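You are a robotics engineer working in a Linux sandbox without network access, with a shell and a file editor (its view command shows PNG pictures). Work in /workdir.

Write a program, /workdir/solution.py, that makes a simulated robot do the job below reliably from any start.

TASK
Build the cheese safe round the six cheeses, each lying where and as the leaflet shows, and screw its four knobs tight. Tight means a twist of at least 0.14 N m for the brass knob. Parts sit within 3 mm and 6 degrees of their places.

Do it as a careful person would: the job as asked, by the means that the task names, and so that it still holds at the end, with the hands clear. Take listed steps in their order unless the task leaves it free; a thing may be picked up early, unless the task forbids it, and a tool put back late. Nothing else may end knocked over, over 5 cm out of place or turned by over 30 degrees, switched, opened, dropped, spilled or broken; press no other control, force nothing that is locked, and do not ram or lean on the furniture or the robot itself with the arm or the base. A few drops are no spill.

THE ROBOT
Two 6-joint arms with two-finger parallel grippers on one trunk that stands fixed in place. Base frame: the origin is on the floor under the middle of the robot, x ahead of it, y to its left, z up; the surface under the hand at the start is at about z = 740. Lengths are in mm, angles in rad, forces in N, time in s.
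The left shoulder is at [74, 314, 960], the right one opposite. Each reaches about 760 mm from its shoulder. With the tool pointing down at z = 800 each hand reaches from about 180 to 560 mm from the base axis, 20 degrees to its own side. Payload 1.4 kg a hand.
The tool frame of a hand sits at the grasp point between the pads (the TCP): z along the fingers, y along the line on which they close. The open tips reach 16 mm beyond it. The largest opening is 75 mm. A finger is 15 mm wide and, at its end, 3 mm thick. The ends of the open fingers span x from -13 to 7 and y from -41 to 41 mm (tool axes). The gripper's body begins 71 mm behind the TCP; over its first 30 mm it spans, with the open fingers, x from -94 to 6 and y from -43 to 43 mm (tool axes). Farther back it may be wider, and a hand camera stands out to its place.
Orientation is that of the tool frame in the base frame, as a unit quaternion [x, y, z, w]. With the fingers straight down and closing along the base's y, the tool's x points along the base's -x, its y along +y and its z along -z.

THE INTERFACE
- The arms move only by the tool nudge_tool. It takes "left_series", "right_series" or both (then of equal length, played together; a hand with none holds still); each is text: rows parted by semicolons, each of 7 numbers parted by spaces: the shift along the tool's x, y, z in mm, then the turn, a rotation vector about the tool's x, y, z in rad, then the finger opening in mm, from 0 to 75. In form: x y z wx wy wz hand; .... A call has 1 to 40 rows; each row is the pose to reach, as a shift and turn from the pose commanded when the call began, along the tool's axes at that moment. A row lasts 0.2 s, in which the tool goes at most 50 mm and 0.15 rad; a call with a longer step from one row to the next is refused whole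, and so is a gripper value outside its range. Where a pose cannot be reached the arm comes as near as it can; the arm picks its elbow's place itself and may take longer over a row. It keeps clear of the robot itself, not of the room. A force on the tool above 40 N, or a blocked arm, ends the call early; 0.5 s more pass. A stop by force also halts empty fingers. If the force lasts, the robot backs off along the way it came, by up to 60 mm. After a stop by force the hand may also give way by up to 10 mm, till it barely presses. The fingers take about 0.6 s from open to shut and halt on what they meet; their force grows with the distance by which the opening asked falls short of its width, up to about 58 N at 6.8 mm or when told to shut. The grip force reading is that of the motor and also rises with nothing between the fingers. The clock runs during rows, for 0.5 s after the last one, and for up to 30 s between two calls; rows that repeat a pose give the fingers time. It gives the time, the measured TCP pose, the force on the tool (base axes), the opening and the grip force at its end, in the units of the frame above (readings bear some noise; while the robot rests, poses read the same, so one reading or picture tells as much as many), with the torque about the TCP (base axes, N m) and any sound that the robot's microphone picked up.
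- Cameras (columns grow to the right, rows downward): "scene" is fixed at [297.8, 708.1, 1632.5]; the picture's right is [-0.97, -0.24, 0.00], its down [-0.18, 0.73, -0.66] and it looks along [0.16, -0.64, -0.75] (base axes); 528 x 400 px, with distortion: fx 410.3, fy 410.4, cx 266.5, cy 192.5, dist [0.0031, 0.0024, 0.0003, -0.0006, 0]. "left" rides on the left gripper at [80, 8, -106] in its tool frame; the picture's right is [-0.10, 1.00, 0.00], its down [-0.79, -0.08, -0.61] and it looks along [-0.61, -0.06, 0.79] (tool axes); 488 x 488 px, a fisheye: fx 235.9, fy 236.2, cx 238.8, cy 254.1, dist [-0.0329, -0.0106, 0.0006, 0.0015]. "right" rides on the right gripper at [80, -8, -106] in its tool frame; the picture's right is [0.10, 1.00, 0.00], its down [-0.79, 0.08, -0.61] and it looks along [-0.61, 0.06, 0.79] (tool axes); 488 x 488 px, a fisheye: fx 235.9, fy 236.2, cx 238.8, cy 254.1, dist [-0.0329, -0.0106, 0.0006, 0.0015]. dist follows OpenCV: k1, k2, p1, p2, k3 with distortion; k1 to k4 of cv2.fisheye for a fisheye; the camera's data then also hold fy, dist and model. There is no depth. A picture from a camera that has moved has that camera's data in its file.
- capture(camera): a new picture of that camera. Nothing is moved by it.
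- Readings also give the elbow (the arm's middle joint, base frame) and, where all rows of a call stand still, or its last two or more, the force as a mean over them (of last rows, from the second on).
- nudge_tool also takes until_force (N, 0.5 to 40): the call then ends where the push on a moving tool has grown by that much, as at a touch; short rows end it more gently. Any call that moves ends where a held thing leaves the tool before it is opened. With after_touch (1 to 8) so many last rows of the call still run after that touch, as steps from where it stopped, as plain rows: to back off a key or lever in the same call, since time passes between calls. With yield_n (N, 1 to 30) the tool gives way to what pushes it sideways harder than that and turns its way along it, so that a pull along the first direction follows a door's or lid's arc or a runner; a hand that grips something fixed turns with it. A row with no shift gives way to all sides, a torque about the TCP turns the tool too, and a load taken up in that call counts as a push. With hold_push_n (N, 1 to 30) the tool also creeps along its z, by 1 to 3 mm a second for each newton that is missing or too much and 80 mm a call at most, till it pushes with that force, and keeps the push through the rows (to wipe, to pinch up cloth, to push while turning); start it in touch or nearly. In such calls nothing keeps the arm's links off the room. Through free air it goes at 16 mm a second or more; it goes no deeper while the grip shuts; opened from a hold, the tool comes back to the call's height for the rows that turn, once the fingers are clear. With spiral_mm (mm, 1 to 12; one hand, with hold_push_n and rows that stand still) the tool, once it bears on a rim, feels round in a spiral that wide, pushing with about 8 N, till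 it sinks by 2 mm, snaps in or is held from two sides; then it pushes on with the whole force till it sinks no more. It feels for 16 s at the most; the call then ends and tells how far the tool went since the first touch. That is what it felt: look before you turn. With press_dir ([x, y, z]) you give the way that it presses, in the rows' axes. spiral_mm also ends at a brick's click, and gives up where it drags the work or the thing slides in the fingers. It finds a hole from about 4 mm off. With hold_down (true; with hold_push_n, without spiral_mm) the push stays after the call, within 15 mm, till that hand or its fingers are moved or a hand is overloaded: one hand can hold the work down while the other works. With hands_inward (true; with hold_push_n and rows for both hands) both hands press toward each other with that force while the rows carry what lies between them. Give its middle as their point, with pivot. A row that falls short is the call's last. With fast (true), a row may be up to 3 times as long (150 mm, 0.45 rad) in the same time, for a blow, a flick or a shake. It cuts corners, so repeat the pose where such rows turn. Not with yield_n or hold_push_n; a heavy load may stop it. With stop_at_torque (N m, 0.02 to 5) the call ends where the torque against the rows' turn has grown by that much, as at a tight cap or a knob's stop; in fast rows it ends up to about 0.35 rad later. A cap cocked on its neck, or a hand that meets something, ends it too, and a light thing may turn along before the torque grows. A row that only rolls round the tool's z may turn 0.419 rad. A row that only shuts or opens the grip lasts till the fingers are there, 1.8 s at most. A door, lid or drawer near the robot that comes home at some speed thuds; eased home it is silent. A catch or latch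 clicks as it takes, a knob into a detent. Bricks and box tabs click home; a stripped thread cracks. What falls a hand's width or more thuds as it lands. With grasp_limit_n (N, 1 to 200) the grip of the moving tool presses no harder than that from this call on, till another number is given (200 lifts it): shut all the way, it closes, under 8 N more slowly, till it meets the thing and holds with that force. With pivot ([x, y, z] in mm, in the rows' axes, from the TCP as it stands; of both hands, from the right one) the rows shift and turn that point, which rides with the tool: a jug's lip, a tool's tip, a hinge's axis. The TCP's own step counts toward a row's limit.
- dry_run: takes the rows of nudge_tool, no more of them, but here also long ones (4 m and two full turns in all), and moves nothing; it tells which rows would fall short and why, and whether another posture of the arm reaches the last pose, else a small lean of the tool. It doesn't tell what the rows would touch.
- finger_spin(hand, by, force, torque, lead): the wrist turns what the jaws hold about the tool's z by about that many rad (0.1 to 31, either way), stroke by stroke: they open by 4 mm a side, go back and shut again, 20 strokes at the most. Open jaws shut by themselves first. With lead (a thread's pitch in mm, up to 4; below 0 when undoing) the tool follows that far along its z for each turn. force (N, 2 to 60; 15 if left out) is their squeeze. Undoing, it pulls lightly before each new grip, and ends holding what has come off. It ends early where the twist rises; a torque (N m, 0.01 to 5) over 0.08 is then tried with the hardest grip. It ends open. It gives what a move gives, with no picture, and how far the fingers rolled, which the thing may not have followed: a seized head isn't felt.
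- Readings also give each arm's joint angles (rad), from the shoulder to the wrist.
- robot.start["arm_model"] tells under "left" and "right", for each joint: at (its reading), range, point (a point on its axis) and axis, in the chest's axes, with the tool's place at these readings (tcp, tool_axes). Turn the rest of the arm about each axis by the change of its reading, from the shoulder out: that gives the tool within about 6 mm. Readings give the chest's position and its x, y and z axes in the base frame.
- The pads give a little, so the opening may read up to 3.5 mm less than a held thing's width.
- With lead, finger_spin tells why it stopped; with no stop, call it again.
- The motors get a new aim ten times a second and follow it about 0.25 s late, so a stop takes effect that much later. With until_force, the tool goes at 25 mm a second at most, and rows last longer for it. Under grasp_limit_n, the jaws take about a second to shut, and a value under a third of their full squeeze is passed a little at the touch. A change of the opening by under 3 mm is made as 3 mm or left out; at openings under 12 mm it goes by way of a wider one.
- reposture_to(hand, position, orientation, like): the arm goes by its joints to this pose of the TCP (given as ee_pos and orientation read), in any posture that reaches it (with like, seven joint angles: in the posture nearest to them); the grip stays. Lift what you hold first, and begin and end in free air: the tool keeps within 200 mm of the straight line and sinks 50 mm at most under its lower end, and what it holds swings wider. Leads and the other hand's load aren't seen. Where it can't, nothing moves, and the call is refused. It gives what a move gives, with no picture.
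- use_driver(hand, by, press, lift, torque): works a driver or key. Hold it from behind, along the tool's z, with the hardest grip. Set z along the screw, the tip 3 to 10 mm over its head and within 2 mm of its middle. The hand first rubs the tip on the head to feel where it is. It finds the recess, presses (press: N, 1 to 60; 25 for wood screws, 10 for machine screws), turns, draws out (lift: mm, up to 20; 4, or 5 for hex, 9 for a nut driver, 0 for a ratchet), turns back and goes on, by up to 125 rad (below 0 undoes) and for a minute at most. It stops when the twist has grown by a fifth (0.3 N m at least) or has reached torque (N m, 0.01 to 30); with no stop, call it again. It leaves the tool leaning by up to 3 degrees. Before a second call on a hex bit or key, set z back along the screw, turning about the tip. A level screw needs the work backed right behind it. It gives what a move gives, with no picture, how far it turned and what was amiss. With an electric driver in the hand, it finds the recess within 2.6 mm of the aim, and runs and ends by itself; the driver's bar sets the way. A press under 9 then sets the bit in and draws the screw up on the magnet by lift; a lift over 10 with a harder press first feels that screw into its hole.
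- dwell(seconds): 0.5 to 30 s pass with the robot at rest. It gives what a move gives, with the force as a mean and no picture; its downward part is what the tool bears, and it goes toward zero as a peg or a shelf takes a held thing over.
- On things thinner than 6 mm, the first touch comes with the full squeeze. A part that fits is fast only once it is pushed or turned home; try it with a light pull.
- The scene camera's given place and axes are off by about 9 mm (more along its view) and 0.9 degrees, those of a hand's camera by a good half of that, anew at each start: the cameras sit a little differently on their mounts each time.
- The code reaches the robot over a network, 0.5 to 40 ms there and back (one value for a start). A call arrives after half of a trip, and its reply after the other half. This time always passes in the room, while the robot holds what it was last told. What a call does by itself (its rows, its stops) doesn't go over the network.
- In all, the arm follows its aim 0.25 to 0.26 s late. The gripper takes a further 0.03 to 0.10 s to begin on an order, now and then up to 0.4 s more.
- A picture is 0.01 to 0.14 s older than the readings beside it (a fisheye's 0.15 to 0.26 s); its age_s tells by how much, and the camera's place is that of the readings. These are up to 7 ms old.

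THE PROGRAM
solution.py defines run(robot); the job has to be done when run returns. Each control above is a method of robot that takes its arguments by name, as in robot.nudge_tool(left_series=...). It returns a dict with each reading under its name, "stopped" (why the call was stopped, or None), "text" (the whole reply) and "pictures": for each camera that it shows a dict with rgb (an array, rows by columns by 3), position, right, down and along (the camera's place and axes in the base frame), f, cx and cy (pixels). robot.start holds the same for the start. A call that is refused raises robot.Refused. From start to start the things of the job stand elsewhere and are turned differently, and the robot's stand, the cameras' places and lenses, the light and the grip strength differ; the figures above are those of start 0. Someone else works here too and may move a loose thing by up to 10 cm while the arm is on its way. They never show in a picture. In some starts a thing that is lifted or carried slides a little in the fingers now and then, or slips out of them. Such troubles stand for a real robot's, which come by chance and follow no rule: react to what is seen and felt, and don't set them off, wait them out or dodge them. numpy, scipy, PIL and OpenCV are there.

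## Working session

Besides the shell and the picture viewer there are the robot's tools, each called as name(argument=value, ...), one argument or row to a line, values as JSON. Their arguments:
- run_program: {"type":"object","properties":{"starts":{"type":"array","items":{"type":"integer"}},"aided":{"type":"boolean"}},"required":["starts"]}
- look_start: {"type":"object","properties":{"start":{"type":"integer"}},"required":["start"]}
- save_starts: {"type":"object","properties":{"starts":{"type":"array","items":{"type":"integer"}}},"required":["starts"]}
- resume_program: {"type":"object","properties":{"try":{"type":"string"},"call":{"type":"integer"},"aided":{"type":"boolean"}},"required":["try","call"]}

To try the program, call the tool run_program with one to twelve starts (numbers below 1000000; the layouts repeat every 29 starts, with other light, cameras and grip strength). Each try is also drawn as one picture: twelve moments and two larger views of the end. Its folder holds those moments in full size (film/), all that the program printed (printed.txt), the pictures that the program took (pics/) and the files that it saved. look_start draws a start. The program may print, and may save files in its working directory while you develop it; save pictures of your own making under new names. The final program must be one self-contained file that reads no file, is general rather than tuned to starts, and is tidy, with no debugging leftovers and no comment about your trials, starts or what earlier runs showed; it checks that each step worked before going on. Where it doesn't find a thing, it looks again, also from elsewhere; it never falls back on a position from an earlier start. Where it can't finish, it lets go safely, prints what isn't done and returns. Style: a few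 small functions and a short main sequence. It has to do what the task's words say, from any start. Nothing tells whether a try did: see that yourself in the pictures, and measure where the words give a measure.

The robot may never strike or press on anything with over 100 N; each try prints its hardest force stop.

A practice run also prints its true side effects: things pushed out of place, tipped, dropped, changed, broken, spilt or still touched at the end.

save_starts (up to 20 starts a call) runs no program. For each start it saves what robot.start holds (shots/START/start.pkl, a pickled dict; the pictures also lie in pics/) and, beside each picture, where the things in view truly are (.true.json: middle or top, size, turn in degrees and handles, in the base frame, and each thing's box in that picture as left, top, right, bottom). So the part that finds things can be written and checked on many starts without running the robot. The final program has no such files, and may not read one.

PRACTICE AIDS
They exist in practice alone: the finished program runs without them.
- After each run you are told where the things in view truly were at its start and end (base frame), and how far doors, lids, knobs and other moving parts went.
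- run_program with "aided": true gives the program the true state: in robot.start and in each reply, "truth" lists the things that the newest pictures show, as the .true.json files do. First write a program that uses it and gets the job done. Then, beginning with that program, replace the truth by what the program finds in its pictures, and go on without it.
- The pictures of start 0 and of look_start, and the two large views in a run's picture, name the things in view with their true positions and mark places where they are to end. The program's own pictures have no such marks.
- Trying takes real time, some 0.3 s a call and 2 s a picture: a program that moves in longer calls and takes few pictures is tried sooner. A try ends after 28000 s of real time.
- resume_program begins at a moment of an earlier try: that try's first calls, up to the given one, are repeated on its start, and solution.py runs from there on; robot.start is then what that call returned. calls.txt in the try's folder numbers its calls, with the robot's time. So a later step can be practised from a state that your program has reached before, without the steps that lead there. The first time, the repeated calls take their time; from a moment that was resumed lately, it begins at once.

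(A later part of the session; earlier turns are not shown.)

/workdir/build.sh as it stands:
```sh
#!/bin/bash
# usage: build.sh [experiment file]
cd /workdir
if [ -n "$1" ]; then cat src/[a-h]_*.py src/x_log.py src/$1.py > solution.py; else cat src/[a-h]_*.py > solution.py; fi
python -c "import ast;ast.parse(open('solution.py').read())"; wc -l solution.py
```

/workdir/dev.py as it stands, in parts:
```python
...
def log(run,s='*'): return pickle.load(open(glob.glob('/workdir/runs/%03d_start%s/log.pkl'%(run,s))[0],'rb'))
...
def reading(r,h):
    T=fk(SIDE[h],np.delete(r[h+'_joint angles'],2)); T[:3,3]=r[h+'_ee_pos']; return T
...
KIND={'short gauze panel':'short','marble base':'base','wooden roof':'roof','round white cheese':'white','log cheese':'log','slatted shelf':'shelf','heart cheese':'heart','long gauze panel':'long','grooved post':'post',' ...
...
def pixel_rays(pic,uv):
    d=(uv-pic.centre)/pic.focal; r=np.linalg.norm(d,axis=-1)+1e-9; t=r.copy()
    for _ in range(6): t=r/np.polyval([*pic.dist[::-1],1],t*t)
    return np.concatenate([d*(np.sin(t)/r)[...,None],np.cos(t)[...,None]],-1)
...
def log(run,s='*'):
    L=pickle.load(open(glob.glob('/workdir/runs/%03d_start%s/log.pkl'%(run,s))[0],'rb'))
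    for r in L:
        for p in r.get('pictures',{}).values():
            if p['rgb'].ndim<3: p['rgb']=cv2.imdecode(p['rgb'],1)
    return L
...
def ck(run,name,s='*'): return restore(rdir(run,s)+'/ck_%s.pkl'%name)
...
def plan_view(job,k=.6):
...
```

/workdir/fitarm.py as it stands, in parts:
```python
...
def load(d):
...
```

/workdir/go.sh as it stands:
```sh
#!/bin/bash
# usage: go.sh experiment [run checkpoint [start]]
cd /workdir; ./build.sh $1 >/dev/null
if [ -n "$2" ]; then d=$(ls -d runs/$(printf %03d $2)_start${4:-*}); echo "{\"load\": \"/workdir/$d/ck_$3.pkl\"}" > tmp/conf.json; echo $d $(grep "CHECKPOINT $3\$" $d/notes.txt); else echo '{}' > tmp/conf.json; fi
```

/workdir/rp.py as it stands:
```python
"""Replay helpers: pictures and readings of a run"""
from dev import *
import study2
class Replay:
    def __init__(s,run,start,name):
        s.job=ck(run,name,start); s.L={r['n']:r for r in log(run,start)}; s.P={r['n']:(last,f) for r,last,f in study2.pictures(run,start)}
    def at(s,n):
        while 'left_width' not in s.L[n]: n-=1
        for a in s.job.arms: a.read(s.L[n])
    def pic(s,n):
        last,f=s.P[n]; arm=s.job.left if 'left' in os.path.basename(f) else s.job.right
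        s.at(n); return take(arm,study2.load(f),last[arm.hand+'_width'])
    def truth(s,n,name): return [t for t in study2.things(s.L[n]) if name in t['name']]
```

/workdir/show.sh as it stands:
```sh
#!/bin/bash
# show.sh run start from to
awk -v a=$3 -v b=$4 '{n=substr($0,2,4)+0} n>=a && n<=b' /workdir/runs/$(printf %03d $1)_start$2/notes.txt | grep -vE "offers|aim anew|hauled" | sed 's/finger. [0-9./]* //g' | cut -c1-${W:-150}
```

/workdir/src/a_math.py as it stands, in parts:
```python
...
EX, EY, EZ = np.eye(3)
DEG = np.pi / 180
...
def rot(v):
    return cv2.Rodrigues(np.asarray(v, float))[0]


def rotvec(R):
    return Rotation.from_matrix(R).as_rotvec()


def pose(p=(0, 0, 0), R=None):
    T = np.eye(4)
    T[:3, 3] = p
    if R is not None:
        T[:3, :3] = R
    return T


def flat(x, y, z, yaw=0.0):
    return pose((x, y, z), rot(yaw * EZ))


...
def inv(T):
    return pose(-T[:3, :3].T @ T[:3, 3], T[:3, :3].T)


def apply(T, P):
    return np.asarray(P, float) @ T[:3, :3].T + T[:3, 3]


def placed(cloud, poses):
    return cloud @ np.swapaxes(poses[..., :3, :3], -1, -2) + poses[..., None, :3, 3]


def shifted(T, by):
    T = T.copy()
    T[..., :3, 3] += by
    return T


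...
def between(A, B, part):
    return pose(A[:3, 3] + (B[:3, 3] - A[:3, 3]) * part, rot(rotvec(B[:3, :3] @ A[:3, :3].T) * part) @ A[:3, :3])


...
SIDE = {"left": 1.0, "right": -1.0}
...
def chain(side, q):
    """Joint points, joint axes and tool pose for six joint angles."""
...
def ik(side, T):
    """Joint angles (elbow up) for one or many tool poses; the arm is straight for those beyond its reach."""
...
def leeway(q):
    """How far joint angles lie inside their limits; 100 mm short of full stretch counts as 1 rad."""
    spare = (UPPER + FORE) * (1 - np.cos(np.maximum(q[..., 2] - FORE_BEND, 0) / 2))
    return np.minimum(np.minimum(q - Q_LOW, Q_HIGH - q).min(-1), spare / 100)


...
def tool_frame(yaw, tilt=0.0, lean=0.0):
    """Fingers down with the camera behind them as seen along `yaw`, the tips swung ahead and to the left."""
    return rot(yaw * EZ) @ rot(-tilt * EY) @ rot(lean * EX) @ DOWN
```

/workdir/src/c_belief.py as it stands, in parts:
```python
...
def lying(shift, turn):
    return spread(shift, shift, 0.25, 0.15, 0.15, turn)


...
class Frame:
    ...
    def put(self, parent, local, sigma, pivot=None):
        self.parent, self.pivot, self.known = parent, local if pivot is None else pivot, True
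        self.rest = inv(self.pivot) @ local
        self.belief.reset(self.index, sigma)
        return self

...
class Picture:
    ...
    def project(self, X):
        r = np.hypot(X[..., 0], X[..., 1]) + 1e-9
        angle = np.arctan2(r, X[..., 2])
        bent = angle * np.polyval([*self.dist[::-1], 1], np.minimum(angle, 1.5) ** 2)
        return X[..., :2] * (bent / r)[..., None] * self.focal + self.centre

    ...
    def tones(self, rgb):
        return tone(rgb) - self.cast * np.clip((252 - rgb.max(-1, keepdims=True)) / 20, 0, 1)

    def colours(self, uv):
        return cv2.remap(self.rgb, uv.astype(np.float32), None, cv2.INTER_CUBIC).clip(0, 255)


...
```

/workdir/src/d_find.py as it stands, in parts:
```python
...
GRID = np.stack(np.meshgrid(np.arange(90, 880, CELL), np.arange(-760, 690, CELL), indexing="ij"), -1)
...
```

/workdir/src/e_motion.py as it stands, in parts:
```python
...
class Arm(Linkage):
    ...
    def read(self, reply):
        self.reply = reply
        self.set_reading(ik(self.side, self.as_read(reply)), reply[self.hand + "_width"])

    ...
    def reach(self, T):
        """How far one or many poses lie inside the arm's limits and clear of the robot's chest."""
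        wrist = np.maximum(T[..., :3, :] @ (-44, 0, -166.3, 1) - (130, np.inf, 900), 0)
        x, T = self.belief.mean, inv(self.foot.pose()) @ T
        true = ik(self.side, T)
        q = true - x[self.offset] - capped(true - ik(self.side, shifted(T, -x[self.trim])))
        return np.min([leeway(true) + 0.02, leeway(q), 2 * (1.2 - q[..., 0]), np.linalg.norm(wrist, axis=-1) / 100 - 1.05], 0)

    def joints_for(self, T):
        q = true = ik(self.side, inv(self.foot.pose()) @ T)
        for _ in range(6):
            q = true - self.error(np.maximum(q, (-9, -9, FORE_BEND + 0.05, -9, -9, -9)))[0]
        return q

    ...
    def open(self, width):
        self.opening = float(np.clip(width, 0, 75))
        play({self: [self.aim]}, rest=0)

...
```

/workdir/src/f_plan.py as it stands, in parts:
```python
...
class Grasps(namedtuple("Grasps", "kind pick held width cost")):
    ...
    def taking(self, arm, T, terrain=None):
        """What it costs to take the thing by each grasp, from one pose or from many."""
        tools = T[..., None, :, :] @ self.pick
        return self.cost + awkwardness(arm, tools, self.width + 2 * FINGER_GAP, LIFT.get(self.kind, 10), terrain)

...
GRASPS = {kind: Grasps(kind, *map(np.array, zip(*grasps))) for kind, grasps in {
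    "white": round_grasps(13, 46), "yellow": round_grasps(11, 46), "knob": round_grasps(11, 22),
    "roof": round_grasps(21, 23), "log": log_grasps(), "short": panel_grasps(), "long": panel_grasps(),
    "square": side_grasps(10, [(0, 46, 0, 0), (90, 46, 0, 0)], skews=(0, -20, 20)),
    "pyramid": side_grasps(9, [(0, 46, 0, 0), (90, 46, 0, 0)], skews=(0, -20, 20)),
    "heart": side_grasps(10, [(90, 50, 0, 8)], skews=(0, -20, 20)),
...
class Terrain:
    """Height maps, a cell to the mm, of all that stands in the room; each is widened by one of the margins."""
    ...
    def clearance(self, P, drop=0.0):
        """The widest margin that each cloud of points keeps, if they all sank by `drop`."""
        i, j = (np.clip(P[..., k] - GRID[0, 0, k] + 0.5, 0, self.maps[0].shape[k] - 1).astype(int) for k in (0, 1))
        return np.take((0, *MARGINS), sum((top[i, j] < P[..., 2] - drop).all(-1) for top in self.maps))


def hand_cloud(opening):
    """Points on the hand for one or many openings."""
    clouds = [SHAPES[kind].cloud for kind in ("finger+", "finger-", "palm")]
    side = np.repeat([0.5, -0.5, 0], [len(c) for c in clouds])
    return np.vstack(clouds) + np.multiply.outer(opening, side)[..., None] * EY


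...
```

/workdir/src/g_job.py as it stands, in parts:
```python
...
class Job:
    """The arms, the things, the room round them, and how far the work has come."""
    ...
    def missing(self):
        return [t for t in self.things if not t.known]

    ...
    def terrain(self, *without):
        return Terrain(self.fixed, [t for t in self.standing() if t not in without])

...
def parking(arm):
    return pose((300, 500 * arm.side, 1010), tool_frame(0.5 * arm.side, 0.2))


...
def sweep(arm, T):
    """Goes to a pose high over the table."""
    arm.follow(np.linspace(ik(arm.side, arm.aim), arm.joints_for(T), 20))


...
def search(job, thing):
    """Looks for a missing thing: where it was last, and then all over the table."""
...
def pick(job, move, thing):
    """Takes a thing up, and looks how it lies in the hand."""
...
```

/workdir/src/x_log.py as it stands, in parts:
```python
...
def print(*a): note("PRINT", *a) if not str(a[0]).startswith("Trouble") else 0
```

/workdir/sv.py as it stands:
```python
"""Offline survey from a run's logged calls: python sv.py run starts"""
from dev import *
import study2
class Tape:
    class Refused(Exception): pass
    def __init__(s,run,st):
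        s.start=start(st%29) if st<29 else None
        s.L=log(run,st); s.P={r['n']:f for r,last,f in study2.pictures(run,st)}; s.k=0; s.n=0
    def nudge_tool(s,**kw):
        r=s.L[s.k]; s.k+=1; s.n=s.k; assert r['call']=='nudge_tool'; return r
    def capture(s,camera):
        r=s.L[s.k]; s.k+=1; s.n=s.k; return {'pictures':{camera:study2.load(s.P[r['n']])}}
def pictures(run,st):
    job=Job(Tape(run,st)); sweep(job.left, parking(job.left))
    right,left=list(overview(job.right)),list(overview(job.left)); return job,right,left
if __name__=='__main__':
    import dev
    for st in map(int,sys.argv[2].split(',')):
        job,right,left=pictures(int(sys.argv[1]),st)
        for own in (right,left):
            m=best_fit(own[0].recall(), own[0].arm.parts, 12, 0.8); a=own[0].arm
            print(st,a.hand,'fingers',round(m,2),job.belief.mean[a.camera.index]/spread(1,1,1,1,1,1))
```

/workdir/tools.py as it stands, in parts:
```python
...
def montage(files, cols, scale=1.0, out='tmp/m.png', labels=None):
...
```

View /workdir/tmp/m.png

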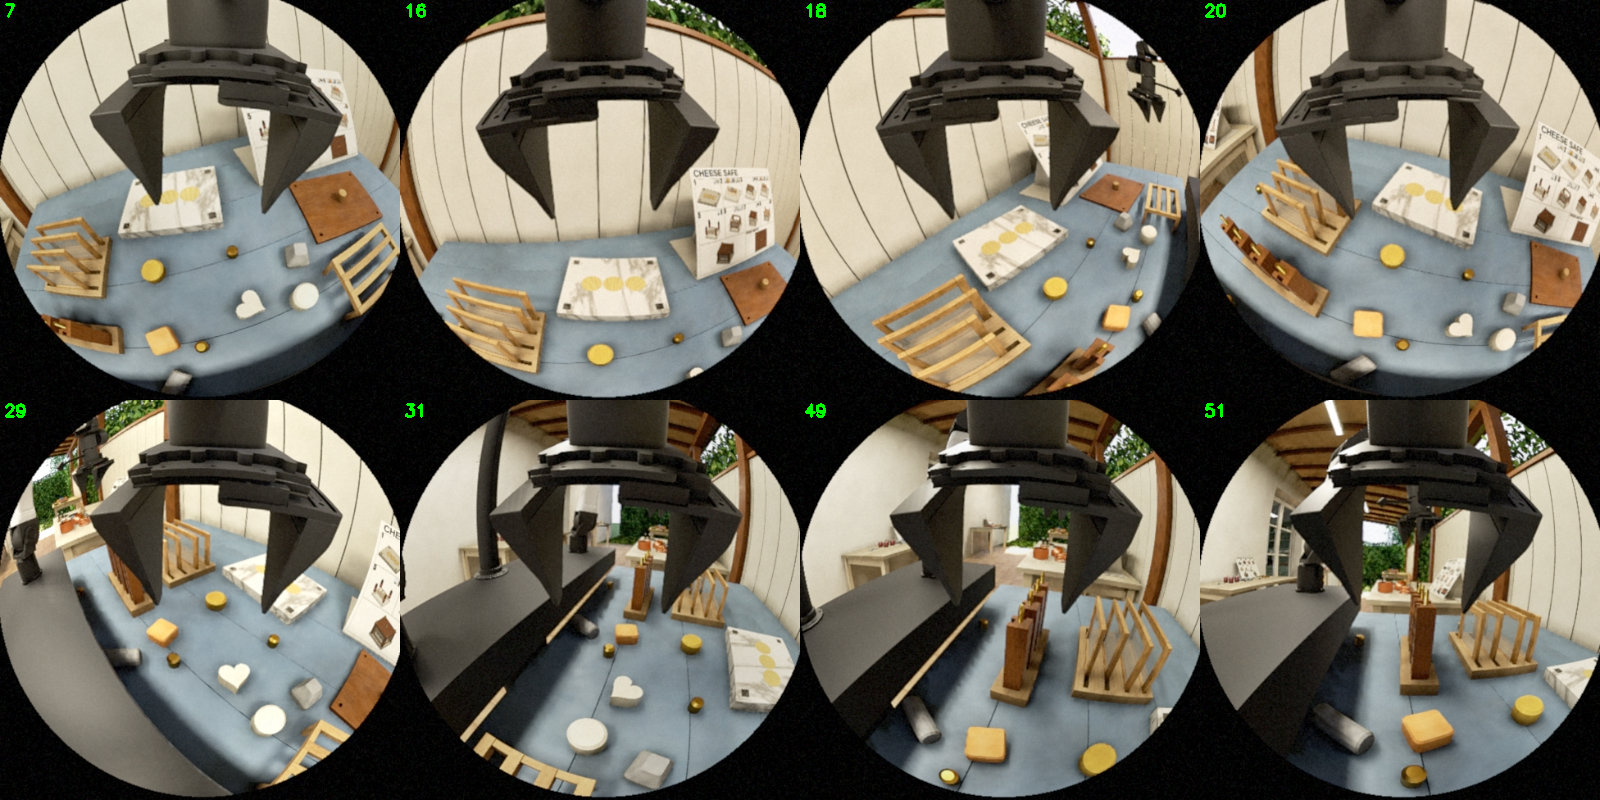

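```bash
cd /workdir && export OMP_NUM_THREADS=1 && cat sv2.py && cat > tmp/t1.py <<'E'
import sys; sys.path.insert(0,'/workdir')
from rp import *
R=Replay(44,14,'look51'); job=R.job
ims=[]
for n,uvs in ((51,[(1358-1200,640-400)]),(49,[(1010-800,604-400)]),(31,[(607-400,586-400)])):
    p=R.pic(n); C=p.arm.camera.pose()
    for u,v in uvs:
        uv=487-np.array([u,v])*488/400; r=C[:3,:3]@pixel_rays(p,uv); print(n,C[:3,3]+r*(751-C[2,3])/r[2])
    for X in [(181,32,769),(170,15,769),(190,45,769),(175,90,740),(165,-30,740),(260,100,740)]:
        uv=p.project(apply(inv(C),X)); print('  ',X,p.tones(p.colours(uv[None,None]))[0,0]) if n==51 else 0
    for X in [(181,32,755),(178,280,751)]:
        u,v=np.clip(p.project(apply(inv(C),X)).astype(int),50,437); ims.append(cv2.resize((255*(p.raw[v-50:v+50,u-50:u+50][::-1,::-1,::-1]/255)**.6).astype(np.uint8),(260,260),interpolation=2))
montage(ims,6)
print('table x min',GRID[job.table][:,0].min())
for s in range(29):
    T=truth(s); print(s,[(KIND.get(t['name'],t['name'])[:3],*map(int,t['centre'][:2])) for t in T if t['centre'][0]<235],end='; ')
E
python tmp/t1.py
```

```text
from sv import *
import resource
for st in map(int,sys.argv[2].split(',')):
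    t0=time.time(); job=Job(Tape(int(sys.argv[1]),st)); survey(job); E=[]
    for t in truth(st):
        k=KIND[t['name']]; c=[u for u in job.all(k) if u.known]
        if c: E.append(min(((u.pose()-true_pose(t))[:2,3] for u in c),key=np.linalg.norm))
    E=np.array(E); print(st,'mean',E.mean(0),'max dev',np.abs(E-E.mean(0)).max(0),'%d s'%(time.time()-t0),resource.getrusage(0).ru_maxrss//1024,'MB')
51 [171.64 300.6  751.  ]
   (181, 32, 769) [3.67 0.06 0.  ]
   (170, 15, 769) [ 3.06 -0.19 -0.09]
   (190, 45, 769) [ 3.09 -0.48  0.02]
   (175, 90, 740) [ 3.4  -0.49 -0.04]
   (165, -30, 740) [ 3.43 -0.46  0.03]
   (260, 100, 740) [ 4.85 -0.25  0.05]
49 [208.72 424.59 751.  ]
31 [170.85 290.34 751.  ]
table x min 129.0
0 []; 1 []; 2 []; 3 []; 4 [('whi', 226, -122), ('yel', 232, -304), ('hea', 230, 48)]; 5 []; 6 []; 7 []; 8 [('hea', 233, -318)]; 9 []; 10 []; 11 []; 12 []; 13 []; 14 [('log', 186, 32)]; 15 []; 16 []; 17 []; 18 []; 19 [('whi', 218, -48), ('pyr', 224, -201)]; 20 []; 21 []; 22 [('whi', 220, 106), ('log', 224, 272)]; 23 []; 24 []; 25 []; 26 []; 27 []; 28 []; 
```

View /workdir/tmp/m.png

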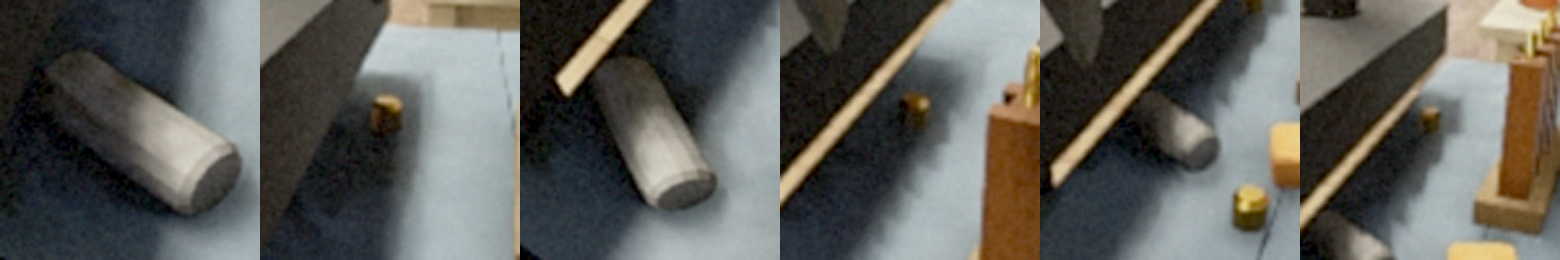

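```bash
cd /workdir && export OMP_NUM_THREADS=1 && cat > tmp/t1.py <<'E'
import sys; sys.path.insert(0,'/workdir')
from rp import *
job=ck(44,'survey',14)
lg,kn=job.missing(); lg.put(None,flat(180,32,740,-125*DEG),lying(1,1)); kn.put(None,flat(171,297,740,0),lying(1,1))
for t in (lg,kn):
    g=GRASPS[t.kind]; ter=job.terrain(t)
    for a in job.arms:
        c0=g.taking(a,t.pose()); c=g.taking(a,t.pose(),ter); k=c0.argmin()
        print(t.kind,a.hand,np.isfinite(c0).sum(),c0.min(),np.isfinite(c).sum(),c.min(),a.reach(t.pose()@g.pick).max(), (t.pose()@g.pick[k])[:3,2],a.joints_for(t.pose()@g.pick[k]))
E
python tmp/t1.py; grep -h "out of reach, app" runs/044_*/notes.txt runs/043_*/notes.txt| cut -c1-330
```

```text
log left 25 1.8896372494182185 2 7.646128673294758 0.6694896161614186 [-0.28  0.2  -0.94] [1.01 0.85 1.65 0.97 1.41 0.28]
log right 53 1.8896372494182185 14 3.841497876546563 0.5580257106978093 [-0.28  0.2  -0.94] [0.93 0.67 1.99 0.49 1.2  1.42]
knob left 10 1.759308031419605 0 inf 0.3766980414710166 [-0.34  0.   -0.94] [ 0.02  0.46  2.49  0.56  1.55 -0.06]
knob right 0 inf 0 inf 0.03288089292764784 [-0.34  0.   -0.94] [1.22 1.61 0.09 1.57 1.22 1.07]
[ 137   266] !! None ["left hand out of reach, approached as far as the arm can: row 6 (row 6: the arm would meet the robot's body; short by 5.0 mm and 0.0 rad)"]
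[  30    90] !! None ["right hand out of reach, approached as far as the arm can: row 4 (row 4: the arm would meet the robot's body; short by 6.0 mm and 0.0 rad)"]
[  35   112] !! None ["left hand out of reach, approached as far as the arm can: row 5 (row 5: the arm would meet the robot's body; short by 8.0 mm and 0.0 rad)"]
[ 163   350] !! None ["left hand out of reach, approached as far as the arm can: row 5 (row 5: the arm would meet the robot's body; short by 5.0 mm and 0.035 rad)"]
[ 178   347] !! None ["left hand out of reach, approached as far as the arm can: row 6 (row 6: the arm would meet the robot's body; short by 4.0 mm and 0.0 rad)"]
[ 135   272] !! None ["left hand out of reach, approached as far as the arm can: row 6 (row 6: the arm would meet the robot's body; short by 6.0 mm and 0.0 rad)"]
[ 141   468] !! None ["right hand out of reach, approached as far as the arm can: row 3 (row 3: the arm would meet the robot's body; short by 14.0 mm and 0.0 rad)"]
```

```bash
cd /workdir && export OMP_NUM_THREADS=1 && cat > tmp/t1.py <<'E'
import sys; sys.path.insert(0,'/workdir')
from rp import *
for d in sorted(glob.glob('/workdir/runs/0[34]*_start*')):
    if not os.path.exists(d+'/notes.txt') or "robot's body" not in open(d+'/notes.txt').read(): continue
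    for r in pickle.load(open(d+'/log.pkl','rb')):
        if "robot's body" in r.get('text','') and 'left_width' in r and r['call']=='nudge_tool':
            h='left' if 'left hand out' in r['text'] else 'right'; T=reading(r,h); q=ik(SIDE[h],T); P,A,_=chain(SIDE[h],q)
            print(d[-11:],r['n'],h[0],'tcp',T[:3,3].round(),'z',T[:3,2],'cam',apply(T,(89,0,-130)).round(),'j4',P[3].round(),'j5',P[4].round(),'elb',P[2].round(),q)
E
python tmp/t1.py | cut -c1-250 | sed 's/  */ /g; s/\. / /g'
```

```text
035_start13 92 l tcp [353 -6 802.] z [ 0.74 -0.08 -0.67] cam [197 -6 824.] j4 [ 234 48 1006.] j5 [259 12 946.] elb [ 140 185 1195.] [ 0.97 0.47 2.19 -0.15 2.17 0.85]
036_start13 111 l tcp [352 20 794.] z [ 0.67 -0.09 -0.73] cam [198 30 829.] j4 [ 246 68 1007.] j5 [272 36 946.] elb [ 143 196 1199.] [ 0.89 0.44 2.23 -0.12 2.06 0.73]
036_start20 178 l tcp [352 57 778.] z [ 0.62 -0.05 -0.78] cam [201 62 825.] j4 [257 93 999.] j5 [283 66 936.] elb [ 151 205 1199.] [ 0.81 0.44 2.29 -0.12 2 0.69]
/042_start3 152 l tcp [363 50 773.] z [ 0.59 -0.05 -0.81] cam [215 54 825.] j4 [275 83 997.] j5 [301 58 933.] elb [ 162 197 1192.] [ 0.79 0.5 2.2 -0.06 1.97 0.68]
/042_start6 163 l tcp [ 333 -162 783.] z [ 0.51 -0.23 -0.83] cam [ 200 -102 841.] j4 [ 266 -109 1011.] j5 [ 281 -140 945.] elb [ 164 94 1119.] [1.1 0.92 1.33 0.41 1.93 0.59]
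/043_start4 141 r tcp [225 67 787.] z [-0.45 0.26 -0.86] cam [357 12 854.] j4 [ 263 35 1026.] j5 [262 34 952.] elb [ 155 -143 1168.] [ 1.03 0.67 1.74 0.75 1.03 -1.8 ]
/044_start3 137 l tcp [362 50 772.] z [ 0.59 -0.06 -0.81] cam [214 56 825.] j4 [275 86 997.] j5 [300 61 933.] elb [ 162 198 1193.] [ 0.78 0.49 2.21 -0.07 1.95 0.68]
/044_start4 30 r tcp [ 230 -116 776.] z [-0.26 0.61 -0.75] cam [ 304 -250 815.] j4 [ 249 -194 1003.] j5 [ 255 -191 929.] elb [ 132 -260 1216.] [ 0.51 0.24 2.58 0.23 0.85 -1.6 ]
/044_start4 35 l tcp [ 229 -125 774.] z [-0.46 -0.24 -0.86] cam [357 -61 839.] j4 [ 271 -100 1013.] j5 [ 271 -100 939.] elb [ 165 100 1125.] [ 1.09 0.9 1.38 0.87 1.03 -1.61]
/044_start6 163 l tcp [ 333 -162 784.] z [ 0.51 -0.24 -0.83] cam [ 200 -100 841.] j4 [ 266 -106 1011.] j5 [ 282 -137 946.] elb [ 163 96 1122.] [1.1 0.91 1.35 0.39 1.92 0.58]
/044_start7 178 l tcp [353 46 767.] z [ 0.57 -0.04 -0.82] cam [206 56 824.] j4 [272 75 995.] j5 [295 51 929.] elb [ 162 191 1190.] [ 0.82 0.51 2.18 -0.02 1.97 0.66]
/044_start9 135 l tcp [346 -81 775.] z [ 0.52 -0.03 -0.85] cam [203 -77 839.] j4 [ 284 -56 1010.] j5 [297 -76 940.] elb [ 171 124 1145.] [1.01 0.79 1.59 0.42 2.01 0.92]
```

View /workdir/runs/044_start14/film.png

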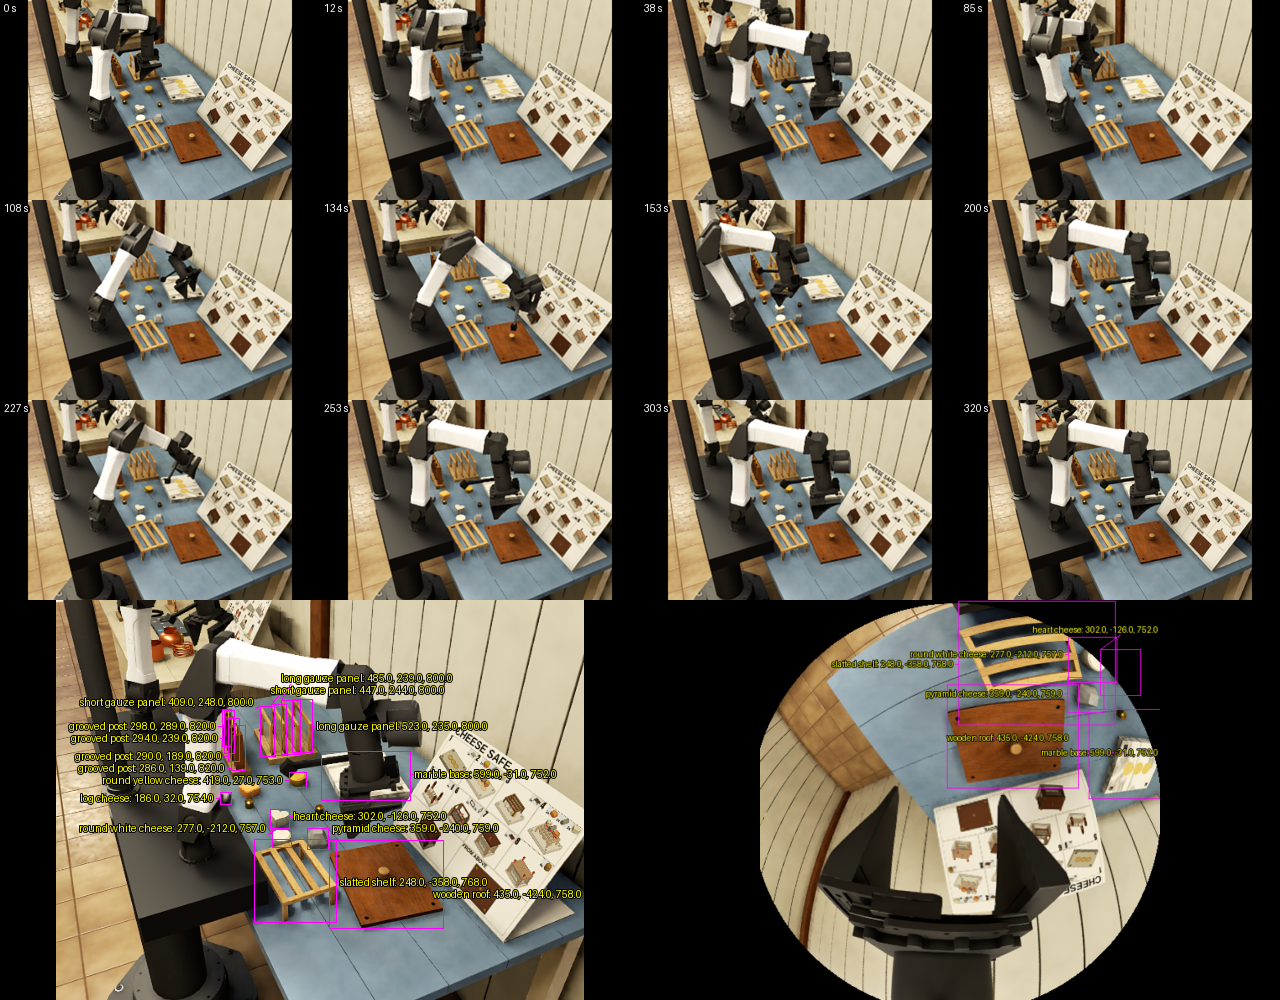

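```bash
cd /workdir && cat > src/x4.py <<'E'
def experiment(robot, job):
    job = Job(robot); rng = np.random.default_rng(1); out = []
    sweep(job.left, parking(job.left)); sweep(job.right, parking(job.right))
    for arm, count in ((job.left, 330), (job.right, 70)):
        sweep(arm, pose((430, 200 * arm.side, 950), tool_frame(0, 0)))
        while count:
            R = rot(np.append(rng.uniform(-1, 1, 2) * 1.1, 0)) @ tool_frame(rng.uniform(-2.4, 2.4))
            A = pose((rng.uniform(380, 450), rng.uniform(-150, 620) * arm.side, rng.choice([760, rng.uniform(750, 1050)])), R)
            way = np.array([shifted(A, -d * EX) for d in range(0, 330, 10)])
            ok = np.minimum.accumulate(leeway(ik(arm.side, way)) > 0.05)
            if ok.sum() < 14 or leeway(ik(arm.side, np.array([between(arm.aim, A, t) for t in np.linspace(0, 1, 12)]))).min() < 0.03: continue
            way = way[ok]; count -= 1
            rows = np.round([(*D[:3, 3], *rotvec(D[:3, :3]), 75) for D in inv(arm.aim) @ way], 5)
            try: r = robot.dry_run(**{arm.hand + "_series": "; ".join(" ".join("%.5f" % v for v in row) for row in rows)})["text"]
            except robot.Refused as e: r = str(e)
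            out.append((arm.side, way, r))
        sweep(arm, parking(arm))
    pickle.dump(out, open("dry.pkl", "wb"))
E
./go.sh x4
```

```text
(no output)
```

run_program(
  starts=[14],
  aided=true,
)

```text
start 14: the program ran to its end; ended at 28 s after 406 calls; force stops 0; side effects: none; picture: runs/045_start14/film.png
truly, at the start (base frame, mm): marble base middle [599.0, -31.0, 752.0], turned -101.0 degrees; grooved post middle [298.0, 289.0, 820.0], turned 85.0 degrees; grooved post middle [294.0, 239.0, 820.0], turned 85.0 degrees; grooved post middle [290.0, 189.0, 820.0], turned 85.0 degrees; grooved post middle [286.0, 139.0, 820.0], turned 85.0 degrees; short gauze panel middle [409.0, 248.0, 800.0], turned -96.0 degrees; short gauze panel middle [447.0, 244.0, 800.0], turned -96.0 degrees; long gauze panel middle [485.0, 239.0, 800.0], turned -96.0 degrees; long gauze panel middle [523.0, 235.0, 800.0], turned -96.0 degrees; slatted shelf middle [248.0, -358.0, 768.0], turned -89.0 degrees; wooden roof middle [435.0, -424.0, 758.0], turned 81.0 degrees; round white cheese middle [277.0, -212.0, 757.0], turned 110.0 degrees; pyramid cheese middle [359.0, -240.0, 759.0], turned -110.0 degrees; round yellow cheese middle [419.0, 27.0, 753.0], turned 61.0 degrees; heart cheese middle [302.0, -126.0, 752.0], turned -40.0 degrees; log cheese middle [186.0, 32.0, 754.0], turned -125.0 degrees
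truly, at the end (base frame, mm): marble base middle [599.0, -31.0, 752.0], turned -101.0 degrees; grooved post middle [298.0, 289.0, 820.0], turned 85.0 degrees; grooved post middle [294.0, 239.0, 820.0], turned 85.0 degrees; grooved post middle [290.0, 189.0, 820.0], turned 85.0 degrees; grooved post middle [286.0, 139.0, 820.0], turned 85.0 degrees; short gauze panel middle [409.0, 248.0, 800.0], turned -96.0 degrees; short gauze panel middle [447.0, 244.0, 800.0], turned -96.0 degrees; long gauze panel middle [485.0, 239.0, 800.0], turned -96.0 degrees; long gauze panel middle [523.0, 235.0, 800.0], turned -96.0 degrees; slatted shelf middle [248.0, -358.0, 768.0], turned -89.0 degrees; wooden roof middle [435.0, -424.0, 758.0], turned 81.0 degrees; round white cheese middle [277.0, -212.0, 757.0], turned 110.0 degrees; pyramid cheese middle [359.0, -240.0, 759.0], turned -110.0 degrees; round yellow cheese middle [419.0, 27.0, 753.0], turned 61.0 degrees; heart cheese middle [302.0, -126.0, 752.0], turned -40.0 degrees; log cheese middle [186.0, 32.0, 754.0], turned -125.0 degrees
```

```bash
cd /workdir && export OMP_NUM_THREADS=1 && cat > tmp/t1.py <<'E'
import sys; sys.path.insert(0,'/workdir')
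from dev import *
import re
D=pickle.load(open('runs/045_start14/dry.pkl','rb'))
for s,w,t in D[:3]: print(len(w),t[:420],'\n')
print(Counter(re.sub(r'[-\d.]+','#',m) for s,w,t in D for m in re.findall(r'row \d+: (.*?);',t)[:1]))
E
python tmp/t1.py
```

```text
33 left hand would fall short: row 20, 21, 22, 23, 24, 25, 26, 27, 28, 29, 30, 31, 32, 33 (row 20: the arm would meet the robot's body; short by 4.0 mm and 0.0 rad; no clear posture reaches the last pose from here) 

33 every row is in reach 

24 left hand would fall short: row 21, 22, 23, 24 (row 21: the arm would meet the robot's body; short by 4.0 mm and 0.0 rad; no clear posture reaches the last pose from here) 

Counter({"the arm would meet the robot's body": 293})
```

```bash
cd /workdir && export OMP_NUM_THREADS=1 && cat > tmp/t1.py <<'E'
import sys; sys.path.insert(0,'/workdir')
from dev import *
import re
D=pickle.load(open('runs/045_start14/dry.pkl','rb')); B=[]; F=[]
for s,w,t in D:
    m=re.search(r'\(row (\d+): the arm would meet the robot.s body; short by ([\d.]+) mm and ([\d.]+)',t)
    if m:
        k=int(m[1])-1
        if k>0 and float(m[2])<16: B.append((s,shifted(w[k],float(m[2])*EX)))
        F+=[(s,T) for T in w[:max(k-1,0)]]
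    else: F+=[(s,T) for T in w]
pickle.dump((B,F),open('tmp/bf.pkl','wb'))
print(len(B),len(F))
from scipy.optimize import least_squares
TB=np.array([T for s,T in B]); TF=np.array([T for s,T in F])
def box(P,b): return np.linalg.norm(np.maximum(np.stack([P[...,0]-b[0],abs(P[...,1])-b[1],np.maximum(P[...,2]-b[2],b[3]-P[...,2])],-1),0),axis=-1)
def d(x,T):
    S=x[3:].reshape(-1,4); return box(placed(S[:,:3],T),(130,*x[:3]))-S[:,3]
x0=np.r_[450,900,780, 0,0,0,60, -30,0,-80,90, 89,0,-130,70, -44,0,-166,100, -44,0,-240,90, 0,40,-20,50, 0,-40,-20,50]
r=least_squares(lambda x:np.r_[d(x,TB).min(1),np.minimum(d(x,TF).min(1),0)*.5,(x-x0)*.02],x0,loss='soft_l1')
print(r.x[:3],'\n',r.x[3:].reshape(-1,4)); e=d(r.x,TB); print(np.bincount(e.argmin(1)),np.percentile(e.min(1),[0,2,10,50,90,95,98,100]),np.percentile(d(r.x,TF).min(1),[0,.1,1]))
for i in np.argsort(-e.min(1))[:14]: print(e[i].min().round(),e[i].argmin(),B[i][0],TB[i][:3,3].round(),TB[i][:3,2],apply(TB[i],(89,0,-130)).round(),ik(*B[i]))
E
python tmp/t1.py | sed 's/  */ /g; s/\. / /g'
```

```text
293 7805
[402.3 844.04 803.98] 
 [[ 187.35 -104.84 63.18 0.45]
 [-376.95 -22.91 -437.48 3.89]
 [ 94.06 5.47 -127.67 42.71]
 [ -43.51 -0.44 -52.7 104.96]
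 [ -45.61 0.34 -186.93 62.64]
 [ 166.71 581.71 11.92 -475.63]
 [ -27.1 -130.19 94.18 -51.65]]
[ 19 0 100 143 31] [-23.26 -14.93 -8.24 0.73 15.66 27.19 56.64 95.7 ] [-28.03 -10.49 -1.07]
96.0 2 -1.0 [ 137 -163 1016.] [ 0.31 0.86 -0.39] [ 112 -316 989.] [ 0.66 -1.43 2.57 0.9 1.06 -0.57]
86.0 2 1.0 [170 499 989.] [ 0.3 0.81 -0.5 ] [104 357 978.] [-0.86 -0.99 2.62 0.49 1.87 0.05]
60.0 3 -1.0 [ 174 -259 934.] [ 0.24 0.63 -0.74] [ 103 -395 970.] [-0.39 -0.7 2.52 1.34 0.83 -1.39]
59.0 3 1.0 [228 354 967.] [ 0.26 0.39 -0.88] [ 225 375 1123.] [ 0.41 -0.66 2.48 1.22 2.06 -1.62]
59.0 0 1.0 [179 391 988.] [ 0.54 0.65 -0.54] [ 35 350 1037.] [ 0.51 -0.93 2.57 1.23 2.54 -0.02]
58.0 0 -1.0 [ 264 -238 946.] [ 0.65 0.26 -0.71] [ 112 -244 987.] [ 0.03 -0.82 2.62 0.6 1.32 0.36]
56.0 3 1.0 [218 284 974.] [ 0.83 0.25 -0.49] [ 89 337 1046.] [ 1.28 -0.67 2.64 1.17 2.62 -0.11]
56.0 0 1.0 [155 317 969.] [ 0.19 -0 -0.98] [ 76 248 1086.] [-0.52 -0.72 2.33 1.37 1.47 0.38]
45.0 0 -1.0 [ 110 -5 1017.] [ 0.32 0.09 -0.94] [ -15 -22 1111.] [1.43 0.03 1.64 1.34 1.88 1.34]
45.0 3 1.0 [178 580 760.] [-0.22 0.83 -0.51] [167 506 899.] [-0.62 0.92 2.68 -0.99 2.5 -1.87]
39.0 0 1.0 [265 335 926.] [ 0.5 0.13 -0.86] [123 322 993.] [-0.07 -0.6 2.5 0.7 1.66 -0.1 ]
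39.0 4 1.0 [400 44 760.] [ 0.81 -0.38 -0.44] [327 176 808.] [ 0.89 0.89 2.45 -1.26 1.98 -1.23]
34.0 2 1.0 [271 250 909.] [ 0.62 -0.74 -0.27] [120 294 927.] [-0.61 -0.14 2.8 0.17 0.29 0.13]
32.0 4 1.0 [ 335 -148 760.] [ 0.5 -0.77 -0.39] [307 7 750.] [ 1.11 0.92 2.1 -1.05 1.67 -0.7 ]
```

```bash
cd /workdir && export OMP_NUM_THREADS=1 && cat > tmp/t1.py <<'E'
import sys; sys.path.insert(0,'/workdir')
from dev import *
B,F=pickle.load(open('tmp/bf.pkl','rb'))
from scipy.optimize import least_squares
sel=[(s,T) for s,T in B if ik(s,T)[1]>0.15 and s*T[1,3]<200]; print(len(sel))
TB=np.array([T for s,T in sel]); TF=np.array([T for s,T in F])[::3]
def box(P,b): return np.linalg.norm(np.maximum(np.stack([P[...,0]-b[0],abs(P[...,1])-400,np.maximum(P[...,2]-b[1],b[2]-P[...,2])],-1),0),axis=-1)
def d(x,T):
    S=x[3:].reshape(-1,4); return box(placed(S[:,:3],T),x[:3])-S[:,3]
x0=np.r_[160,880,800, 0,0,0,30, -44,0,-80,60, 89,0,-130,30, -44,0,-166,50, -44,0,-240,50, 0,40,-40,30, 0,-40,-40,30]
best=None
for k in range(12):
    r=least_squares(lambda x:np.r_[d(x,TB).min(1),np.minimum(d(x,TF).min(1),0)*.5,(x-x0)*.05],x0+np.random.default_rng(k).normal(0,8,len(x0))*(k>0),bounds=(x0-50,x0+50),max_nfev=60)
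    if best is None or r.cost<best.cost: best=r
r=best
print(r.x[:3],'\n',r.x[3:].reshape(-1,4)); e=d(r.x,TB); print(np.bincount(e.argmin(1)),np.percentile(e.min(1),[0,2,10,50,90,95,98,100]),np.percentile(d(r.x,TF).min(1),[0,.1,1]))
H=placed(hand_cloud(75),TB)
r=least_squares(lambda x:box(H,x[:3]).min(1)-x[3],[150,880,800,20],loss='soft_l1'); print(r.x,np.percentile(r.fun,[0,2,10,50,90,95,98,100]))
E
python tmp/t1.py | sed 's/  */ /g; s/\. / /g'
```

```text
121
[202.16 930 759.95] 
 [[ 0 -0 0 0.01]
 [ -94 -7.36 -52.72 10 ]
 [ 90.15 -3.6 -129.65 0 ]
 [ -45.89 -5.7 -167.79 0.01]
 [ -44 0 -240 0.01]
 [ -2.56 50.5 -42.37 0.01]
 [ 50 -90 10 0.36]]
[ 4 13 33 27 9 12 23] [-10 -5.23 -0.36 -0.01 -0 0.27 4.11 20.96] [-10 -10 -0.36]
[ 187.77 1106.25 800.44 0 ] [-0 -0 -0 -0 -0 -0 -0 -0.]
```

```bash
cd /workdir && export OMP_NUM_THREADS=1 && python - <<'E'
s=open('tmp/t1.py').read()
s=s.replace("def box(P,b): return np.linalg.norm(np.maximum(np.stack([P[...,0]-b[0],abs(P[...,1])-400,np.maximum(P[...,2]-b[1],b[2]-P[...,2])],-1),0),axis=-1)",
"""def box(P,b):
    v=np.stack([P[...,0]-b[0],abs(P[...,1])-400,np.maximum(P[...,2]-b[1],b[2]-P[...,2])],-1); return np.linalg.norm(np.maximum(v,0),axis=-1)+np.minimum(v.max(-1),0)""")
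s+="""
k=box(H,r.x[:3]).argmin(1)
for i in np.argsort(r.fun)[::5]: print(r.fun[i].round(),hand_cloud(75)[k[i]].round(),H[i,k[i]].round(),end=' | ')
"""
open('tmp/t1.py','w').write(s)
E
python tmp/t1.py | sed 's/  */ /g; s/\. / /g'
```

```text
121
[170.85 895.47 780.48] 
 [[ 2.4 -50 37.14 2.28]
 [ -93.98 -16.19 -59.26 33.85]
 [ 97.62 7.06 -135.47 -4.39]
 [ -55.4 11.44 -164.27 11.81]
 [ -73.88 -9.03 -225.17 0.02]
 [ -28.67 35.36 -45.93 31.26]
 [ 0.37 -54.36 -49.74 3.68]]
[ 4 15 43 7 16 15 21] [-26.41 -8.39 -6.21 -0.08 5.93 7.66 14.8 90.35] [-31.31 -26.16 -6.79]
[245.41 935.19 722.47 -82.43] [-23.76 -19.98 -11.18 0.11 6.87 8.75 12.32 151.74]
-24.0 [ -17 -19 -280.] [117 46 829.] | -17.0 [ 104 -17 -140.] [146 192 827.] | -12.0 [ 104 -17 -131.] [151 101 834.] | -8.0 [ 104 17 -140.] [155 110 837.] | -7.0 [ 104 17 -140.] [156 93 835.] | -5.0 [ 74 -14 -140.] [158 -55 812.] | -5.0 [ 7 -45 -90.] [158 77 845.] | -4.0 [ -17 -19 -197.] [159 -66 847.] | -3.0 [ 104 -17 -122.] [160 111 850.] | -2.0 [ 104 17 -131.] [161 95 851.] | -1.0 [ -54 -31 -154.] [161 -4 852.] | -0.0 [ 83 -17 -140.] [163 138 807.] | 0.0 [ 104 0 -122.] [163 118 851.] | 0.0 [ -34 -31 -191.] [161 58 853.] | 1.0 [ 74 -7 -140.] [163 65 804.] | 1.0 [ 7 -62 -52.] [164 2 820.] | 2.0 [-78 -62 -69.] [165 -37 850.] | 2.0 [-32 -46 -14.] [165 19 855.] | 3.0 [ 83 -17 -140.] [166 31 805.] | 3.0 [ 6 38 16.] [166 91 827.] | 4.0 [ 104 17 -122.] [167 35 853.] | 5.0 [-78 62 -69.] [168 114 815.] | 7.0 [-95 -45 -90.] [170 134 842.] | 9.0 [ 6 38 16.] [120 63 862.] | 152.0 [ 6 -40 16.] [ 159 -25 1004.] | 
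```

```bash
cd /workdir && export OMP_NUM_THREADS=1 && cat > tmp/t1.py <<'E'
import sys; sys.path.insert(0,'/workdir')
from dev import *
B,F=pickle.load(open('tmp/bf.pkl','rb'))
from scipy.optimize import least_squares
TB=np.array([T for s,T in B]); H=placed(hand_cloud(75),TB); HF=placed(hand_cloud(75)[::3],np.array([T for s,T in F])[::4])
def box(P,b):
    v=np.stack([P[...,0]-b[0],abs(P[...,1])-b[3],np.maximum(P[...,2]-b[1],b[2]-P[...,2])],-1); return np.linalg.norm(np.maximum(v,0),axis=-1)+np.minimum(v.max(-1),0)
r=least_squares(lambda x:np.r_[box(H,x).min(1)-x[4],np.minimum(box(HF,x).min(1)-x[4],0)],[150,870,790,400,12],loss='cauchy',f_scale=5); e=r.fun[:len(B)]
print(r.x,np.percentile(e,[0,2,10,30,50,70,80,90,95,98,100]))
k=box(H,r.x).argmin(1); C=hand_cloud(75)[k]
for nm,m in dict(tips=C[:,2]>-20,fing=(C[:,2]<=-20)&(C[:,2]>-62),palm=(C[:,2]<=-62)&(C[:,2]>=-91),cam=(C[:,2]<-91)&(C[:,0]>30),wrist=(C[:,2]<-91)&(C[:,0]<30)&(C[:,2]>-220),top=C[:,2]<=-220).items(): print(nm,m.sum(),np.percentile(e[m],[10,30,50,70,90]))
job=ck(44,'survey',14); ter=Terrain(job.fixed*(job.fixed>1000),[])
for i in np.flatnonzero(e>9):
    s,T=B[i]
    if ter.clearance(H[i])>0 and H[i][:,2].min()>738: print(e[i].round(),s,T[:3,3].round(),T[:3,2],chain(s,ik(s,T))[0][3].round(),ik(s,T),job.arms[int(s<0)].reach(T).round(2))
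E
python tmp/t1.py | sed 's/  */ /g; s/\. / /g' | head -40
```

```text
[ 10802.7 11496.46 -9836.98 11068.62 -10639.66] [-26.82 -19.49 -8.16 -2.12 0.83 2.65 4.68 10.84 41.86 88.99 147.7 ]
tips 38 [ 1.38 2.7 8.31 34.08 89.09]
fing 45 [0.03 1.04 1.9 2.99 6.57]
palm 64 [-3.11 -0.22 1.29 2.79 7.83]
cam 103 [-9.29 -5.68 -2.44 0.88 4.46]
wrist 30 [-13.56 -3.14 -1.59 -0.62 2.26]
top 13 [-26.68 -24.29 -15.6 -12 -4.12]
148.0 1.0 [ 166 -13 1046.] [ 0.86 -0.12 -0.49] [ 27 -28 1219.] [1.67 0.22 1.59 1.27 2.63 0.4 ] -0.88
9.0 1.0 [269 150 793.] [ 0.05 0.45 -0.89] [254 21 993.] [ 0.96 0.6 2.04 0.87 1.87 -1.11] 0.07
140.0 -1.0 [ 110 -5 1017.] [ 0.32 0.09 -0.94] [ 98 -26 1261.] [1.43 0.03 1.64 1.34 1.88 1.34] -0.41
11.0 -1.0 [285 -71 818.] [ 0.21 -0.14 -0.97] [ 221 -16 1042.] [ 1.05 0.43 2.06 0.67 1.82 -1.3 ] 0.09
```

```bash
cd /workdir && W=190 ./show.sh 44 21 470 486 | head -30; grep -E "site|PULL|slid to" runs/044_start21/notes.txt | cut -c1-170; export OMP_NUM_THREADS=1; python -c "
from dev import *
montage([plan_view(ck(44,'short473',21))[80:440,150:800]],1)"
```

```text
[ 470   855]   see left 0.55: post 0.57/126  
[ 470   855]   see left 0.69: base 0.81/118 shelf 0.61/223 pyramid 0.22/6 white 0.24/12 yellow 0.32/10 heart 0.38/28 log 0.69/82 square 0.78/86 post 0.72/89 post 0.84/23 post 0.79/105  
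[ 470   855]   home [ 0.2 -0.4 -1.  -0.1  0.  -0. ] [ 0.28 -0.27 -3.42]
[ 473   859]   see left 0.71: post 0.73/129 base 0.82/137 shelf 0.69/272 pyramid 0.17/18 white 0.17/19 yellow 0.49/23 heart 0.55/47 log 0.65/81 square 0.77/99 post 0.73/95 post 0.75/129 post
[ 473   859]   left at [-0.4 -0.2 -0.1  0.1 -0.3  0.6]
[ 473   859] CHECKPOINT short473
[ 473   859] RACK 65.0 65.0
[ 473   859] TROUBLE the short is out of reach
[ 476   877]   see right 0.69: base 0.86/127 pyramid 0.13/23 post 0.74/112 post 0.57/152 post 0.74/131 post 0.65/87  
[ 476   877]   see right 0.67: shelf 0.68/319  
[ 476   877]   see right 0.70: heart 0.74/63  
[ 476   877]   see right 0.54: log 0.57/73  
[ 476   877]   see right 0.63: square 0.65/84  
[ 478   882]   see right 0.65: base 0.67/141 pyramid 0.20/23 white 0.18/19 yellow 0.19/16 post 0.77/134 post 0.73/132 post 0.64/111 post 0.64/93  
[ 478   882]   see right 0.70: shelf 0.71/291  
[ 478   882]   see right 0.71: heart 0.74/73  
[ 478   882]   see right 0.67: log 0.69/82  
[ 478   882]   see right 0.68: square 0.70/99  
[ 478   882]   inspected shelf [   0.6   -0.  -179.9] 0.67 0.7
[ 478   882]   inspected heart [-51.5  -0.1   0.3] 0.56 0.71
[ 478   882]   inspected log [   1.6   -0.9 -179.7] 1.8 0.67
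[ 478   882]   inspected square [53.   0.2  0.8] 0.99 0.68
[ 478   882] CHECKPOINT short478
[ 478   882] RACK 65.0 65.0
[ 478   882] TROUBLE the short is out of reach
[ 480   895]   see right 0.70: base 0.85/129 pyramid 0.14/24 post 0.75/114 post 0.56/155 post 0.78/131 post 0.75/78 white 0.20/4  
[ 480   895]   see right 0.66: shelf 0.66/318  
[ 480   895]   see right 0.70: heart 0.74/63  
[ 480   895]   see right 0.61: log 0.64/73  
[ 480   895]   see right 0.66: square 0.68/84  
[  27    49] site [ 540.  -168.7  740.1   -0.1    0.     7.6] 192.66 -> [ 400. -130.  740.    0.    0.    0.] 63.51 1202
[  27    49] PULL 5 (np.int64(124), np.int64(36)) 1.38
[ 135   296]   slid to [ 405.3 -134.3  740.3    0.     0.1    1.2] [ 400. -130.  740.    0.   -0.   -0.] [ 406.3 -133.4  741.    -0.9   -1.4    0.7]
[ 135   296] site [ 405.3 -134.3  740.3    0.     0.1    1.2] 59.23 -> [ 405.3 -134.3  740.3    0.     0.1    1.2] 59.23 1225
```

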